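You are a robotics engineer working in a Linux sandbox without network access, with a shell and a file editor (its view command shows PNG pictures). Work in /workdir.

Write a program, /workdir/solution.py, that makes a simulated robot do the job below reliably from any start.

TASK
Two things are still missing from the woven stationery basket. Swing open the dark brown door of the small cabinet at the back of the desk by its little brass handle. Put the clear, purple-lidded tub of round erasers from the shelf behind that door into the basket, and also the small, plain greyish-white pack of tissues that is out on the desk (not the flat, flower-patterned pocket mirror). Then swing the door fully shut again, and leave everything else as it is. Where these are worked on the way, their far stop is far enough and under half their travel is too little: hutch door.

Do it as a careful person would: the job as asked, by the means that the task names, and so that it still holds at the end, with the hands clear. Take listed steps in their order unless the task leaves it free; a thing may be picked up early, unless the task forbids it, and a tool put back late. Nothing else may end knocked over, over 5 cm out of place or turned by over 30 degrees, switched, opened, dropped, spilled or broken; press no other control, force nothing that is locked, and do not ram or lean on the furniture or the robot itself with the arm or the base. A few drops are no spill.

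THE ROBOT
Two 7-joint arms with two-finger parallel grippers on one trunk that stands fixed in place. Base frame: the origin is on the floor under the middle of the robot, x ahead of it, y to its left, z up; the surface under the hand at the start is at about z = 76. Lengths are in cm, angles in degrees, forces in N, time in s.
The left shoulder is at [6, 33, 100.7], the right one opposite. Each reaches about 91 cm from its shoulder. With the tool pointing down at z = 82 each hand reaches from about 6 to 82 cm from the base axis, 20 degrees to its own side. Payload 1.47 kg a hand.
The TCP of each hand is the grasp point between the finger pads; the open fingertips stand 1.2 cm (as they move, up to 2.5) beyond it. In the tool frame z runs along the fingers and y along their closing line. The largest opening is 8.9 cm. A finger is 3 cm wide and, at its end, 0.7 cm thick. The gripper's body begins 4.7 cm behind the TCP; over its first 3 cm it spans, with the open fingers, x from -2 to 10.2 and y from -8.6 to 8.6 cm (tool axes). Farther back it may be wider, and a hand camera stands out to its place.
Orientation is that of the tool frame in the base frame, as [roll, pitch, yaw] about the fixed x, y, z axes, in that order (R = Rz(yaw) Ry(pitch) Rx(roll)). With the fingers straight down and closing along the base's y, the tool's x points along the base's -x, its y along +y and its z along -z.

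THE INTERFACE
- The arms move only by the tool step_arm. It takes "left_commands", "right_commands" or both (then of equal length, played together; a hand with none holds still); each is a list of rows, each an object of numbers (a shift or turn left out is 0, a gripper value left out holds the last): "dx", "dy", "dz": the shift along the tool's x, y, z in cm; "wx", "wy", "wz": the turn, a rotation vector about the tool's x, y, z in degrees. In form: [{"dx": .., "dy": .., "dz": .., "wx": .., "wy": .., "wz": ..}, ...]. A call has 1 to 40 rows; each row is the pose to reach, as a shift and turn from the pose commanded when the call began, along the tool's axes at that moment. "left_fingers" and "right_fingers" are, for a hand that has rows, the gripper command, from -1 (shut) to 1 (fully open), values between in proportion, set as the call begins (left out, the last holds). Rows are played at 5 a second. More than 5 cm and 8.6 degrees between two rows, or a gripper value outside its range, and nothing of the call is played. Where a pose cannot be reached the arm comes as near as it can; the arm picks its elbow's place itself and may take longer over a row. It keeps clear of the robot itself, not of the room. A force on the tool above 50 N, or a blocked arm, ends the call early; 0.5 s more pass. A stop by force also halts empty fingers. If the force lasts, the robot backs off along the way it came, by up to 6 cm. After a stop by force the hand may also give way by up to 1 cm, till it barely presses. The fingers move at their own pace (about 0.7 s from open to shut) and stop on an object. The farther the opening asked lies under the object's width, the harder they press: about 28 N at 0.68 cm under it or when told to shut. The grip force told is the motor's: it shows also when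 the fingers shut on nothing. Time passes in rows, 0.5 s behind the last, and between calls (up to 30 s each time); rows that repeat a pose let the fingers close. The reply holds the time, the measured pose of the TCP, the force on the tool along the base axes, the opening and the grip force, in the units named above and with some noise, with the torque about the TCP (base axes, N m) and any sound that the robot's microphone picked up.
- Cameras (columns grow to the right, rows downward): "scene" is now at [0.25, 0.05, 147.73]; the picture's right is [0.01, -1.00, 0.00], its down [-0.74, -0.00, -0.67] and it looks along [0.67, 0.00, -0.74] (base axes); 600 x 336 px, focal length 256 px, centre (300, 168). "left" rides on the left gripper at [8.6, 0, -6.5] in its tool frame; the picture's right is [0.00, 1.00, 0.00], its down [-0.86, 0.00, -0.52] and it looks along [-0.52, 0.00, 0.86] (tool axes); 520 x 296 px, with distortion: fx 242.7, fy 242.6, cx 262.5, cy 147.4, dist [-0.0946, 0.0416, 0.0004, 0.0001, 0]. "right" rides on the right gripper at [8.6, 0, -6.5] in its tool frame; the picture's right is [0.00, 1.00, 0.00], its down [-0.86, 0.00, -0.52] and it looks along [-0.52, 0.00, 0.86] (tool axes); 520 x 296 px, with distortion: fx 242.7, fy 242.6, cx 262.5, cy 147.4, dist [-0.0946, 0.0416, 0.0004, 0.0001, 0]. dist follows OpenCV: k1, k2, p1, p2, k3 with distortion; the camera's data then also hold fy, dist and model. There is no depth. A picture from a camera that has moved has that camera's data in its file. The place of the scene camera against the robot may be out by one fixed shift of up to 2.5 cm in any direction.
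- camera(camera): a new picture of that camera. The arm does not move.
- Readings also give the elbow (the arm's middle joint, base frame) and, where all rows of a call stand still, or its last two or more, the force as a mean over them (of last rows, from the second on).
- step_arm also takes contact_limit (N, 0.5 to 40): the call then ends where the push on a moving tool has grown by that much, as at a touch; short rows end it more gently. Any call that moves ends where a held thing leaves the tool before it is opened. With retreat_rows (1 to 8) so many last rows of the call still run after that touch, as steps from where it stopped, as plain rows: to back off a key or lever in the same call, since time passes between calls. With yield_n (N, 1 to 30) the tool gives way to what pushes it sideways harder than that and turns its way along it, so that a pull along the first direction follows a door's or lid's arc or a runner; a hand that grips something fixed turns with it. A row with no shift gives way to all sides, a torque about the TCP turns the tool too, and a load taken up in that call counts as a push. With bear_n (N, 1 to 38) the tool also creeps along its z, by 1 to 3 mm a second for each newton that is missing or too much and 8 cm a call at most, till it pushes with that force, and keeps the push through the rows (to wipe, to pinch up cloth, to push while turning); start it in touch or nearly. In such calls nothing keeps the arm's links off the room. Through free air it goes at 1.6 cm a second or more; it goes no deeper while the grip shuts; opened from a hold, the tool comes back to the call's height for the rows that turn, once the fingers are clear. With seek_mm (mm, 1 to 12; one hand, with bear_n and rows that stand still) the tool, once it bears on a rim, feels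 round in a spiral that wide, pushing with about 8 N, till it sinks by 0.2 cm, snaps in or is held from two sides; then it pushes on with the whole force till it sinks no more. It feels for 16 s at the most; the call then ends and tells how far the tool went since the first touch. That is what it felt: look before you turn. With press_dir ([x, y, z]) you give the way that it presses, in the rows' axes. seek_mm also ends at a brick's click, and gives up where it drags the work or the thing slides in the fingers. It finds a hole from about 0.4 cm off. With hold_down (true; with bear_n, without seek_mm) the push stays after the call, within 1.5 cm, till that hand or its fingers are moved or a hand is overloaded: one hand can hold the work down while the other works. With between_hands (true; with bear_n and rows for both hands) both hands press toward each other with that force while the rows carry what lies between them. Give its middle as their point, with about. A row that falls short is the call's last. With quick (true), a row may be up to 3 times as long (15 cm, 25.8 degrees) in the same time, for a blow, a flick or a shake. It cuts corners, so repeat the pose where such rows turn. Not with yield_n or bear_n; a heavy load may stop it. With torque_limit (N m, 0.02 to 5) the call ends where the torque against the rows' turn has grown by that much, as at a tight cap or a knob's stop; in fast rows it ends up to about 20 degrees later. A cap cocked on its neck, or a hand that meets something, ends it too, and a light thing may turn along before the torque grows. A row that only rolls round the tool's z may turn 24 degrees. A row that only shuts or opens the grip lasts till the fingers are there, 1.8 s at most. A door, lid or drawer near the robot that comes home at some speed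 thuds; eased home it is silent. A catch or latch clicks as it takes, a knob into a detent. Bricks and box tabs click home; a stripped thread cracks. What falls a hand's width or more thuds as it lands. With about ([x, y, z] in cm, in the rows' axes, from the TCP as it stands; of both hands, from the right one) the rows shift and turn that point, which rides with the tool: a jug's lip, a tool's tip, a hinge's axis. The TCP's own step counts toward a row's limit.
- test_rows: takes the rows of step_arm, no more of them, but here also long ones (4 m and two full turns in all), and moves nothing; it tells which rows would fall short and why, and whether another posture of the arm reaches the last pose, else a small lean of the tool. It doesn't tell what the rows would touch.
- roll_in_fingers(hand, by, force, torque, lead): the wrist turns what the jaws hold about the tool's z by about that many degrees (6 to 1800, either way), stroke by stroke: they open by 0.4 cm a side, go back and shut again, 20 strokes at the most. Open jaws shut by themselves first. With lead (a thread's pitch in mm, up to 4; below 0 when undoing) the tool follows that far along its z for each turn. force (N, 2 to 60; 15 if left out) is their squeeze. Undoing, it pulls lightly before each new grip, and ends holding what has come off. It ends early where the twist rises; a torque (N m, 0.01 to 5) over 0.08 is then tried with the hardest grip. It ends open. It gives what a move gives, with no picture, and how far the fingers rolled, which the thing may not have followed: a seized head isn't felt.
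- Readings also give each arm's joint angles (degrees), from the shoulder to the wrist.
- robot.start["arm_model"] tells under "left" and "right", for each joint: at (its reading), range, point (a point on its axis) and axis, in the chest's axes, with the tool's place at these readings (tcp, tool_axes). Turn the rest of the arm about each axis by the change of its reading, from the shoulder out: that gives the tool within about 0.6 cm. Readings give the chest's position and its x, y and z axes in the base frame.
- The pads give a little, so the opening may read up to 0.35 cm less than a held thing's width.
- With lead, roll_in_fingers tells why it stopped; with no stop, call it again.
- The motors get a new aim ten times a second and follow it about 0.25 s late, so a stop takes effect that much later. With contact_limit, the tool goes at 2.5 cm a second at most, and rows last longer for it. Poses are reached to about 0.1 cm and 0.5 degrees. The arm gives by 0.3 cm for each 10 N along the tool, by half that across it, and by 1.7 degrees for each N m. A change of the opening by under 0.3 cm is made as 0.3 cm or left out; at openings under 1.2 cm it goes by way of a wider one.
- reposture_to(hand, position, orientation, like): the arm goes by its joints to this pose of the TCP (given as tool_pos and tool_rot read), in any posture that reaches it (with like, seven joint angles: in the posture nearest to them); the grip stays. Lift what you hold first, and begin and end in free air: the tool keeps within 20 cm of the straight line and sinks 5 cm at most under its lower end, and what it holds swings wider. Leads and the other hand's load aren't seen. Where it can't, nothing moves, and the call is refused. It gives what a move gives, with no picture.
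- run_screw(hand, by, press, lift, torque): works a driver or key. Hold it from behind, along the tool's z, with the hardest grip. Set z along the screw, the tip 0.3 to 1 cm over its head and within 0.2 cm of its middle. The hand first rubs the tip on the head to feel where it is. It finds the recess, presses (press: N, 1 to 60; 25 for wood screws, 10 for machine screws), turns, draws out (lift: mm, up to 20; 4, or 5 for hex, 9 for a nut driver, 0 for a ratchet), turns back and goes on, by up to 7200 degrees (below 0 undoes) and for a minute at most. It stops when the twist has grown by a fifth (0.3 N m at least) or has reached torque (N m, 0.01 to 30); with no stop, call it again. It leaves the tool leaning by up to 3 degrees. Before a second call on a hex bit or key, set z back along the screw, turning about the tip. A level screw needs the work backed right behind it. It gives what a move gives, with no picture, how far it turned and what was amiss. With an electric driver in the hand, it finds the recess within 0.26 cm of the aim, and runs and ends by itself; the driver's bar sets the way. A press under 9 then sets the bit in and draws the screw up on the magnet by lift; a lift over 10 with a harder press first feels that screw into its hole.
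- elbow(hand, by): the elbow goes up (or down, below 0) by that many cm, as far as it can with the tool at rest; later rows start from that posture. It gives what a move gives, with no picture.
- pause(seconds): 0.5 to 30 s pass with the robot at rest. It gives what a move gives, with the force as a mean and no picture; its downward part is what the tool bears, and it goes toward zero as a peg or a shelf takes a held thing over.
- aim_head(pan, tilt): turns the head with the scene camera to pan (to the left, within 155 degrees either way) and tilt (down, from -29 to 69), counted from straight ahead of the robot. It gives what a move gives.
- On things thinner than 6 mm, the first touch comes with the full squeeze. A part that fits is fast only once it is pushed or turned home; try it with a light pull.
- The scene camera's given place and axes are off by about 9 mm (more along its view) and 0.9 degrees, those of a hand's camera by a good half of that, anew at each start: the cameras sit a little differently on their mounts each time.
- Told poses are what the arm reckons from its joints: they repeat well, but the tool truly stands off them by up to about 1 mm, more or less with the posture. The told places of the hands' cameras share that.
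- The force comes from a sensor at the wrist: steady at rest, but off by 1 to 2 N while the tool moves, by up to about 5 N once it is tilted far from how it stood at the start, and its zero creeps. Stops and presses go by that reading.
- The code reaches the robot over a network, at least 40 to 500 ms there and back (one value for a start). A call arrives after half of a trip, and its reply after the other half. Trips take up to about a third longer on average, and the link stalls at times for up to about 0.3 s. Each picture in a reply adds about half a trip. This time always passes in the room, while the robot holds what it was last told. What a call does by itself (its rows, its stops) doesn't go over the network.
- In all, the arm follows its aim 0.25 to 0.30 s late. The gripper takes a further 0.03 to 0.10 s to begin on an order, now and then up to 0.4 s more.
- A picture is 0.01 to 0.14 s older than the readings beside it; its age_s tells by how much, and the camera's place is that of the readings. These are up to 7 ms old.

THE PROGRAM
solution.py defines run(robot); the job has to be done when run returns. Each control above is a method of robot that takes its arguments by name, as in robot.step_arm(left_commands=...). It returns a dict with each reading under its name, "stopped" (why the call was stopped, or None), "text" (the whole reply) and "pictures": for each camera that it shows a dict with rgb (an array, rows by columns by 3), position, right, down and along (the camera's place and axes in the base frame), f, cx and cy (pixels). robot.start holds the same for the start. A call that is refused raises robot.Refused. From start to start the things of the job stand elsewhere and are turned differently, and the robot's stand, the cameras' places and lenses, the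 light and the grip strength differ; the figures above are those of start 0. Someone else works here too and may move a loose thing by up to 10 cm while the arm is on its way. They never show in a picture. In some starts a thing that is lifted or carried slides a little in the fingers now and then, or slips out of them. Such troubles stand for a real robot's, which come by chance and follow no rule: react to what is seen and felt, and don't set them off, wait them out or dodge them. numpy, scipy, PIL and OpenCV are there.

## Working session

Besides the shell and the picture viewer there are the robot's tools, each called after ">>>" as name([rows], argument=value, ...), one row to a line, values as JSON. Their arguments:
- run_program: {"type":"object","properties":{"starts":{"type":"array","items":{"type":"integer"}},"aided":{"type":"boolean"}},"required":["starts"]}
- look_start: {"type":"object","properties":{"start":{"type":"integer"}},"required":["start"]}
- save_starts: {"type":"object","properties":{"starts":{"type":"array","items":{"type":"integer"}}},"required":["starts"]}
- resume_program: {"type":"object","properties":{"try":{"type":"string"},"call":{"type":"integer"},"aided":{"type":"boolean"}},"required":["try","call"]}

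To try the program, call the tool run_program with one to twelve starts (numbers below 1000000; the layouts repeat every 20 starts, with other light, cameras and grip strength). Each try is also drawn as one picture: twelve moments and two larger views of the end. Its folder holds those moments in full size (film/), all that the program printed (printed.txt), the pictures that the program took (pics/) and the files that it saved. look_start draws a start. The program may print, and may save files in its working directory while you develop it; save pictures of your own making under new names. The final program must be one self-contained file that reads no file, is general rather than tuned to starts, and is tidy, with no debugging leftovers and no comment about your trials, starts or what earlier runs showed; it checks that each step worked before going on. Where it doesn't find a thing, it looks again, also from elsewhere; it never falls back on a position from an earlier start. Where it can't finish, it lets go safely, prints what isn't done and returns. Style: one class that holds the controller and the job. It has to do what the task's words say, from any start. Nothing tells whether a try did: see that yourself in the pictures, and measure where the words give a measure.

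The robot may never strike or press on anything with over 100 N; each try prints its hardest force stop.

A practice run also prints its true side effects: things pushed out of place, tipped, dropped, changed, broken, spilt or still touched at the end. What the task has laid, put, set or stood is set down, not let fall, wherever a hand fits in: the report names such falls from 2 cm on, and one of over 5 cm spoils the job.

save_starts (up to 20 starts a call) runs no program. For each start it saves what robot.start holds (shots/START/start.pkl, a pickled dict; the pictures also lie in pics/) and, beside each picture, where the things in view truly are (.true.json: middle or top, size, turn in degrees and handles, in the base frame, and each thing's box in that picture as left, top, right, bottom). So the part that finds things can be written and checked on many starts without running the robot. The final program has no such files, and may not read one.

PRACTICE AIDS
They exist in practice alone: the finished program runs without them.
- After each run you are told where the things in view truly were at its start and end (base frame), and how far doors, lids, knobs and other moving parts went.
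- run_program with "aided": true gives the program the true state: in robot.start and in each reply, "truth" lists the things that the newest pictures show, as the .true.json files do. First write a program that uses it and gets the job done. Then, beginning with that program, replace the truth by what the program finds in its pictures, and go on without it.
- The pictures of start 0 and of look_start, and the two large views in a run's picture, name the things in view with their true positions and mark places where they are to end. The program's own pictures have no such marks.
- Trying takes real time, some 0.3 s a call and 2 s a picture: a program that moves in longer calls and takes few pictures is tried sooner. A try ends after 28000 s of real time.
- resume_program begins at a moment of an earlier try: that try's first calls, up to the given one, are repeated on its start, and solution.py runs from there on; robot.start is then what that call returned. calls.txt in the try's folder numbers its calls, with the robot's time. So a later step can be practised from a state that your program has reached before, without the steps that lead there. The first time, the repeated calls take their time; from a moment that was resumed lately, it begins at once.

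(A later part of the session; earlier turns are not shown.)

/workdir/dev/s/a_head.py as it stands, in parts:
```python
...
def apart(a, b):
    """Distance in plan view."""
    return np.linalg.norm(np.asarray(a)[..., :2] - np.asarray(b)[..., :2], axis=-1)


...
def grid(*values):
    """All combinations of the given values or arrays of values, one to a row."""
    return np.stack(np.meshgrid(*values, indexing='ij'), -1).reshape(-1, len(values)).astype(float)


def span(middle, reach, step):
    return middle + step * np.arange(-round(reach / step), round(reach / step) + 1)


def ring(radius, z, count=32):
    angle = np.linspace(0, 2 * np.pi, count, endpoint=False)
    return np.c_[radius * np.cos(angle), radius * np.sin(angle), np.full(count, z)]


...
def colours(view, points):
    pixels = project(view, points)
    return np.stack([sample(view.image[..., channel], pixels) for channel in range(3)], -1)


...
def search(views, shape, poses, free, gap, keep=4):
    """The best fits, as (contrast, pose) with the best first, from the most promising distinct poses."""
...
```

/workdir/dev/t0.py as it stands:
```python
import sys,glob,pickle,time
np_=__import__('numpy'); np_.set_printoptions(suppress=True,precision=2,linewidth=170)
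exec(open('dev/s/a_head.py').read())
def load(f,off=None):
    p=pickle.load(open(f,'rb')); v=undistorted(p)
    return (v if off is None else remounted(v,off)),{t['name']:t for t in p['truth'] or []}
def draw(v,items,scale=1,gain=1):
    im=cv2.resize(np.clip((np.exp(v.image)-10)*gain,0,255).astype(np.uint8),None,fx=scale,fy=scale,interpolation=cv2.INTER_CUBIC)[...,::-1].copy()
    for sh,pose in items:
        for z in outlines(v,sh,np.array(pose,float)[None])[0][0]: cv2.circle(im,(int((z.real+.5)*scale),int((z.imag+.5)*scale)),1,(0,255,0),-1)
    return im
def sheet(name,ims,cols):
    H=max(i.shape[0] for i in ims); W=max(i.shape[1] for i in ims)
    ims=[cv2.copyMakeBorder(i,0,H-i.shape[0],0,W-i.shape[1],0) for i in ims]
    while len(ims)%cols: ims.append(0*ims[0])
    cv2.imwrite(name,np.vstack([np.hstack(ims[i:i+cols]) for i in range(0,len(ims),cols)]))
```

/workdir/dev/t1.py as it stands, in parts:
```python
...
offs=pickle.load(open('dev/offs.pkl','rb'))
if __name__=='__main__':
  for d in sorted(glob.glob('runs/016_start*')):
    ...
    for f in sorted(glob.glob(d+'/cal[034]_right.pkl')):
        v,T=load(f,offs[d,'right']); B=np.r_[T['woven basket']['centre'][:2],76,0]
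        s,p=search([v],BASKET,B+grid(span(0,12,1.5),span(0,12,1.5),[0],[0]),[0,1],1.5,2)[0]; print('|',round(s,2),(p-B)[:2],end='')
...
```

View /workdir/pics/a.png

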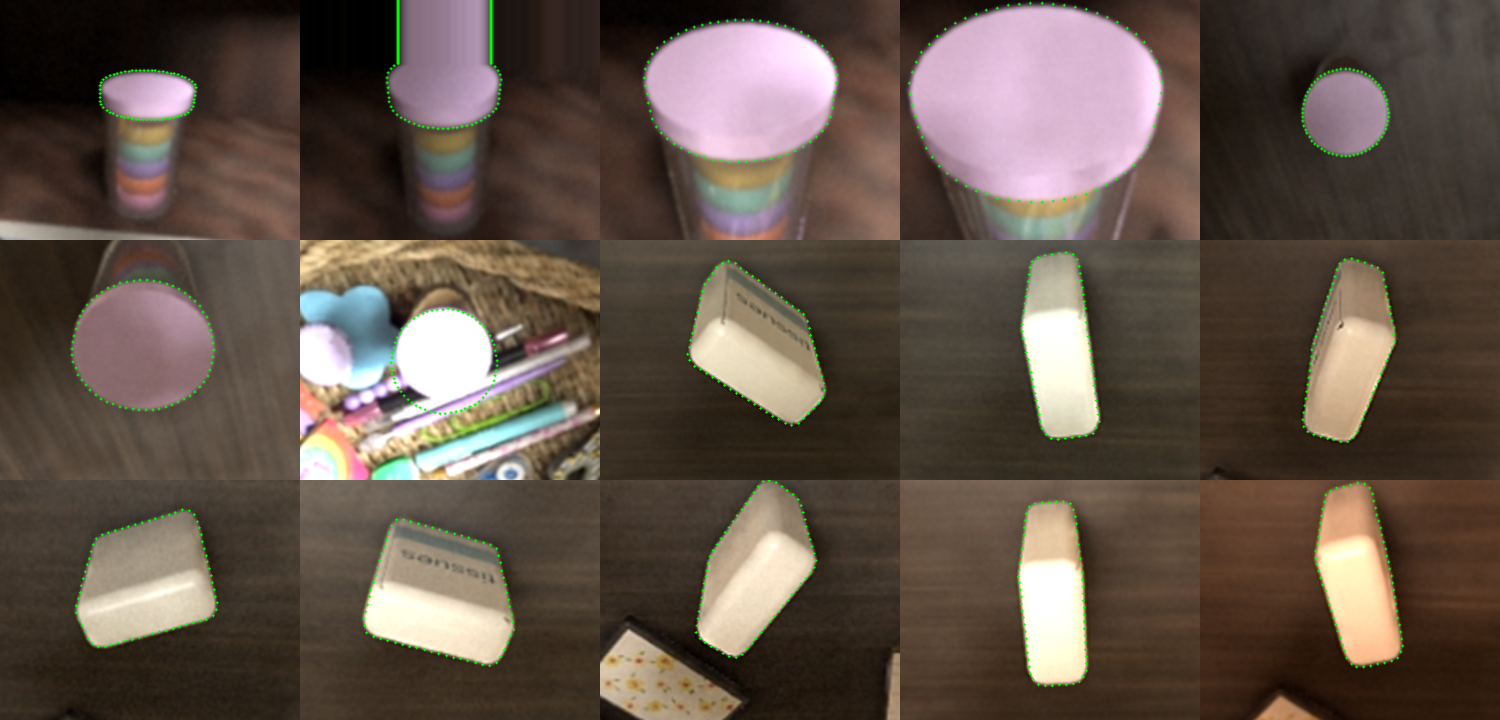

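```bash
cd /workdir; cat > dev/t2.py <<'E'
exec(open('dev/t1.py').read().split("if __name__")[0])
BASKET=Shape(np.vstack([ring(19.3,8.5),ring(17,0)]),True,(0,3,-2))
def tints(view, points):
    c=colours(view,points); return c[...,[0,2]]-c[...,[1]]
ims=[]
for f in sorted(glob.glob('runs/00[678]*/bask0_right.pkl'))+sorted(glob.glob('runs/016*/cal3_right.pkl'))[:2]:
    v,T=load(f); B=np.r_[T['woven basket']['centre'][:2],76,0]
    s,p=search([v],BASKET,B+grid(span(0,9,1.5),span(0,9,1.5),[0],[0]),[0,1],1.5,2)[0]
    cell=.2; ax=span(0,17,cell); n=len(ax); cells=grid(ax,ax,[1.]).reshape(n,n,3)
    wicker=np.median(tints(v,p[:3]+ring(18,9)[8:25]),0)
    tint=cv2.GaussianBlur(tints(v,p[:3]+cells),(0,0),1.2)-wicker
    floor=(apart(cells,[0,0])<16)&(cells[...,0]<4)
    bare=floor&(abs(tint)<[.13,.2]).all(2); blue=floor&(tint[...,0]<-.25)&(tint[...,1]>.3)
    bare=ndimage.binary_closing(bare,iterations=1); 
    d=ndimage.distance_transform_edt(bare)*cell; a=cells.reshape(-1,3)[d.argmax()]
    e=ndimage.distance_transform_edt(blue)*cell; b=cells.reshape(-1,3)[e.argmax()]
    print(f[9:16],round(s,2),(p-B)[:2],wicker,'tub',(a+p[:3]-B[:3])[:2],d.max().round(1),'pad',(b+p[:3]-B[:3])[:2],e.max().round(1),tint.reshape(-1,2)[e.argmax()])
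    im=np.clip((np.exp(colours(v,p[:3]+cells))-10),0,255); im[bare]=im[bare]*.5+[120,0,0]; im[blue]=im[blue]*.3+[0,0,170]
    ims.append(cv2.resize(im.astype(np.uint8)[110::-1,::-1,::-1],None,fx=1.5,fy=1.5))
sheet('pics/a.png',ims,6)
E
python3 dev/t2.py
```

```text
start16 0.12 [1.08 0.17] [ 0.16 -0.33] tub [ -5.92 -11.23] 2.6 pad [ -0.72 -13.83] 1.9 [-0.51  0.42]
start2/ 0.14 [-0.14  0.03] [ 0.19 -0.34] tub [ -5.94 -11.77] 2.8 pad [ -1.14 -14.17] 1.8 [-0.48  0.39]
start10 0.14 [0.04 0.12] [ 0.11 -0.29] tub [ -6.16 -11.28] 3.0 pad [ -0.96 -13.88] 1.8 [-0.47  0.4 ]
start11 0.16 [ 0.24 -0.7 ] [ 0.18 -0.31] tub [ -5.76 -12.1 ] 3.1 pad [ -0.56 -14.5 ] 1.8 [-0.46  0.38]
start12 0.11 [ 1.56 -0.2 ] [ 0.21 -0.36] tub [ -5.64 -11.6 ] 2.6 pad [ -0.84 -14.  ] 1.9 [-0.52  0.45]
start3/ 0.12 [0.87 0.09] [ 0.14 -0.28] tub [ -4.93 -11.71] 2.8 pad [ -0.33 -14.11] 1.8 [-0.45  0.39]
start4/ 0.14 [1.08 0.45] [ 0.16 -0.34] tub [ -6.12 -11.15] 2.4 pad [ 2.68 14.05] 1.7 [-0.94  0.65]
start6/ 0.13 [0.69 1.17] [ 0.14 -0.31] tub [ -5.71 -10.63] 2.6 pad [ -0.51 -11.23] 1.8 [-0.45  0.39]
start7/ 0.16 [ 0.31 -1.07] [ 0.17 -0.32] tub [ -5.89 -12.47] 3.0 pad [ -0.29 -14.87] 1.8 [-0.46  0.36]
start8/ 0.17 [ 0.19 -0.23] [ 0.19 -0.35] tub [ -5.81 -11.63] 3.1 pad [ -0.41 -14.03] 1.8 [-0.48  0.38]
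start13 0.1 [0.69 0.06] [ 0.2  -0.35] tub [ -6.31 -11.34] 2.6 pad [ -1.51 -13.94] 1.8 [-0.47  0.39]
start14 0.13 [-0.11  0.53] [ 0.17 -0.31] tub [ -6.51 -11.07] 2.8 pad [ -1.51 -13.67] 1.7 [-0.46  0.35]
start15 0.13 [0.46 0.26] [ 0.23 -0.34] tub [ -5.74 -11.34] 2.9 pad [ -0.14 -13.74] 1.8 [-0.5  0.4]
start17 0.12 [ 0.66 -0.36] [ 0.18 -0.31] tub [ -5.74 -11.96] 2.8 pad [ -0.94 -14.56] 1.8 [-0.48  0.4 ]
start18 0.13 [-0.51  0.5 ] [ 0.36 -0.41] tub [ -6.71 -11.1 ] 2.8 pad [ -1.51 -13.7 ] 1.8 [-0.5   0.39]
start19 0.15 [-0.04  0.17] [ 0.19 -0.31] tub [ -6.24 -11.43] 2.9 pad [ -1.04 -13.83] 2.0 [-0.51  0.43]
start0/ 0.12 [ 0.63 -0.08] [ 0.16 -0.31] tub [ -5.97 -11.48] 2.9 pad [ -0.97 -13.88] 1.9 [-0.49  0.41]
start1/ 0.12 [ 0.24 -0.17] [ 0.16 -0.35] tub [ -5.76 -11.77] 2.9 pad [ -0.76 -14.37] 1.8 [-0.48  0.37]
```

View /workdir/pics/a.png

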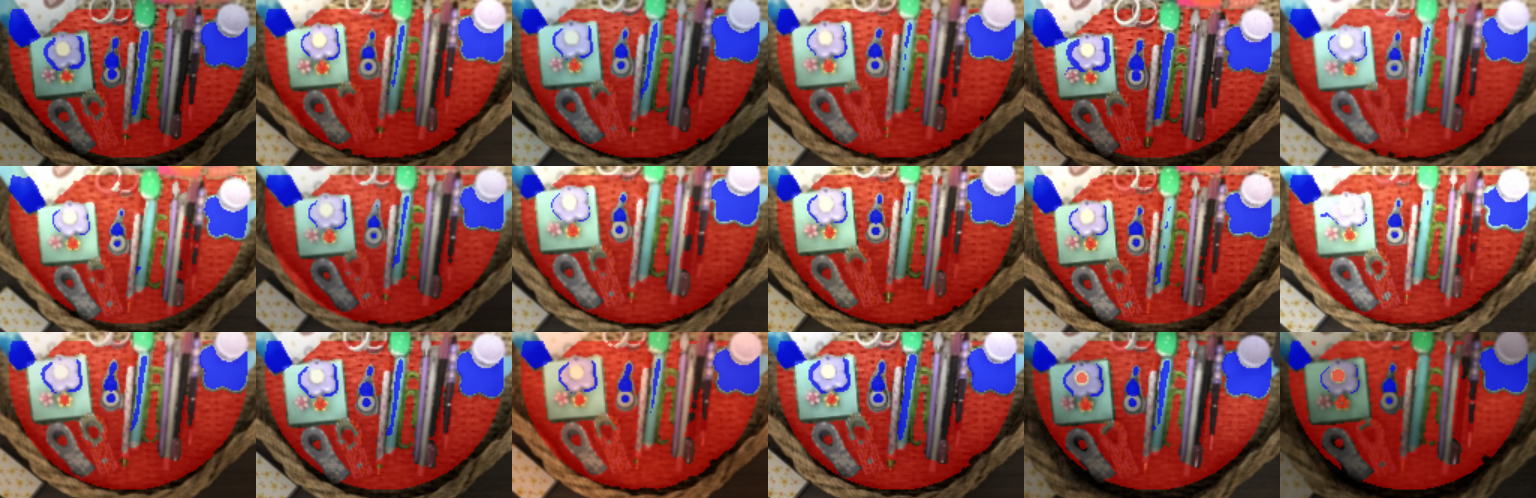

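```bash
cd /workdir; python3 - <<'E'
import pickle,numpy as np
np.set_printoptions(suppress=True,precision=1,linewidth=170)
st=pickle.load(open('shots/0/start.pkl','rb')); print([k for k in st if 'left' not in k and 'right' not in k]); m=st['arm_model']['left']
for k,v in m.items(): print(k,np.array(v).round(1).tolist())
for n in range(20):
    st=pickle.load(open(f'shots/{n}/start.pkl','rb')); print(n,np.round(st['left_tool_pos']),np.round(st['right_tool_pos']),round(st['left_joint angles'][6]),round(st['right_joint angles'][6]),round(st['pictures']['scene']['f']) if 'scene' in st['pictures'] else None,end=' | ' if n%2==0 else '\n')
E
cut -c1-170 runs/011_start3/printed.txt | grep -v "^ *$" | sed -n 1,22p
```

```text
['stopped', 'text', 'clock', 'chest position', 'chest axes', 'head pan, tilt', 'pictures', 'arm_model']
at [62.7, -35.2, -22.3, 103.6, -13.3, 108.9, -140.3]
range [[-175.0, 175.0], [-116.0, 118.0], [-175.0, 175.0], [-3.0, 181.0], [-175.0, 175.0], [-95.0, 178.0], [-175.0, 175.0]]
point [[6.0, 33.0, 0.0], [6.0, 33.0, 0.0], [-1.8, 48.0, 24.0], [1.8, 45.4, 26.8], [26.0, 27.6, 45.0], [26.0, 27.6, 45.0], [31.9, 22.8, 35.3]]
axis [[0.0, 0.0, -1.0], [0.9, 0.5, 0.0], [0.3, -0.5, -0.8], [0.7, 0.7, -0.2], [-0.7, 0.6, -0.3], [0.6, 0.8, -0.0], [0.0, 0.0, 1.0]]
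[  74.3  -22.2  -30.3   80.3  -12.3  118.4 -139.8] [  37.8   -8.5    7.6   76.2    1.2  112.3 -134.3]
  elbow [ -1.9 -41.4 -15.5 118.1 -10.4 102.1 -75.1] -> [-13.  -39.8  -9.6 118.3  -6.3 101.1 -81. ] 1.2 None 
  elbow [ 24.  -48.5 -26.6 117.1 -20.8 107.1 -60.1] -> [ -5.8 -40.8 -13.3 118.2  -9.1 101.6 -77.4] 1.5 None 
park l 12.3 [28.0, 45.99, 116.0] F [0.1, -0.1, 0.0] w 8.88 0.0 q [ -6 -41 -13 118  -9 102 -77] 
park r 12.3 [27.98, -45.99, 116.0] F [0.1, 0.0, -0.1] w 8.88 0.0 q [-13 -40 -10 118  -6 101 -81] 
  elbow [  4.4  -7.4  -1.1 137.9 150.5  44.2 111.9] -> [  4.4  -7.4  -1.1 137.8 150.4  44.2 111.9] 1.1 None 
pre l 27.3 [62.21, 23.95, 107.03] F [-0.2, -0.2, -0.4] w 8.88 0.1 q [  4  -7  -1 138 150  44 112] 
 l 32.2 [85.34, 13.9, 107.08] F [0.3, -0.3, 2.6] w 0.8 28.1 q [ 10  38   3  75 154  26 113] 
4 l 34.2 [83.95, 14.12, 107.06] F [1.6, 1.1, 2.0] w 0.8 28.0 q [  9  35   4  80 152  27 113] 
30 l 36.1 [75.05, 18.03, 107.08] F [1.7, 0.1, 2.2] w 0.8 27.7 q [  2  18   5 108 143  40 118] 
65 l 38.3 [67.52, 28.45, 107.12] F [-3.1, -2.5, 2.5] w 0.77 27.9 q [ -8   6  -1 124 120  59 131] 
97 l 40.4 [67.33, 41.06, 107.08] F [-7.2, -1.0, 1.4] w 0.8 27.9 q [-20  18 -10 111 102  80 141] 
 l 45.3 [45.58, 50.87, 110.11] F [-0.6, -0.5, -0.3] w 4.45 0.1 q [-36  -2 -24 131  80 100 140] 
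  elbow [ -1.8 -41.4 -15.9 117.9 -10.5 102.  -76. ] -> [-13.6 -39.7  -9.6 118.4  -6.1 100.7 -81.9] 1.2 None 
  elbow [ 38.3  -8.6  -1.9 138.5  75.2 -34.1 -55.5] -> [ 38.3  -8.6  -1.9 138.3  75.3 -34.  -55.8] 1.0 None 
stage l 61.8 [56.04, 20.26, 107.92] F [-0.3, -0.4, -0.4] w 4.45 0.0 q [ 38  -9  -2 138  75 -34 -56] 
PLAN (np.float64(2.7333017882342596), 5, 25, np.float64(4.807191246409213), np.float64(4.111561743806682)) [94.  20.1 97.8]
  elbow [ 39.8  26.2 -14.4 104.4  72.5 -26.6 -49.9] -> [ 39.9  26.4 -14.5 104.1  73.2 -26.7 -50.4] 1.0 None 
mid l 68.3 [72.84, 18.16, 102.83] F [-0.4, -0.3, -0.2] w 5.73 0.1 q [ 40  26 -14 104  73 -27 -50] 
pre l 70.2 [83.87, 19.31, 98.96] F [-0.3, 0.0, -0.4] w 5.73 0.1 q [ 48  55 -45  79  80  -3 -38] 
{'name': 'eraser tub', 'centre': [94.0, 20.1, 97.0], 'size': [4.8, 4.7, 7.2], 'yaw': -90.0, 'tilt': 0, 'foot_top_z': [93.3, 100.6]}
at l 75.3 [92.76, 20.03, 97.65] F [-0.2, -0.3, 0.0] w 5.73 0.0 q [ 35  77 -60  48  64  13  -5] Traceback (most recent call last):
  File "<stdin>", line 4, in <module>
numpy._core._exceptions._UFuncOutputCastingError: Cannot cast ufunc 'multiply' output from dtype('float64') to dtype('bool') with casting rule 'same_kind'
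```

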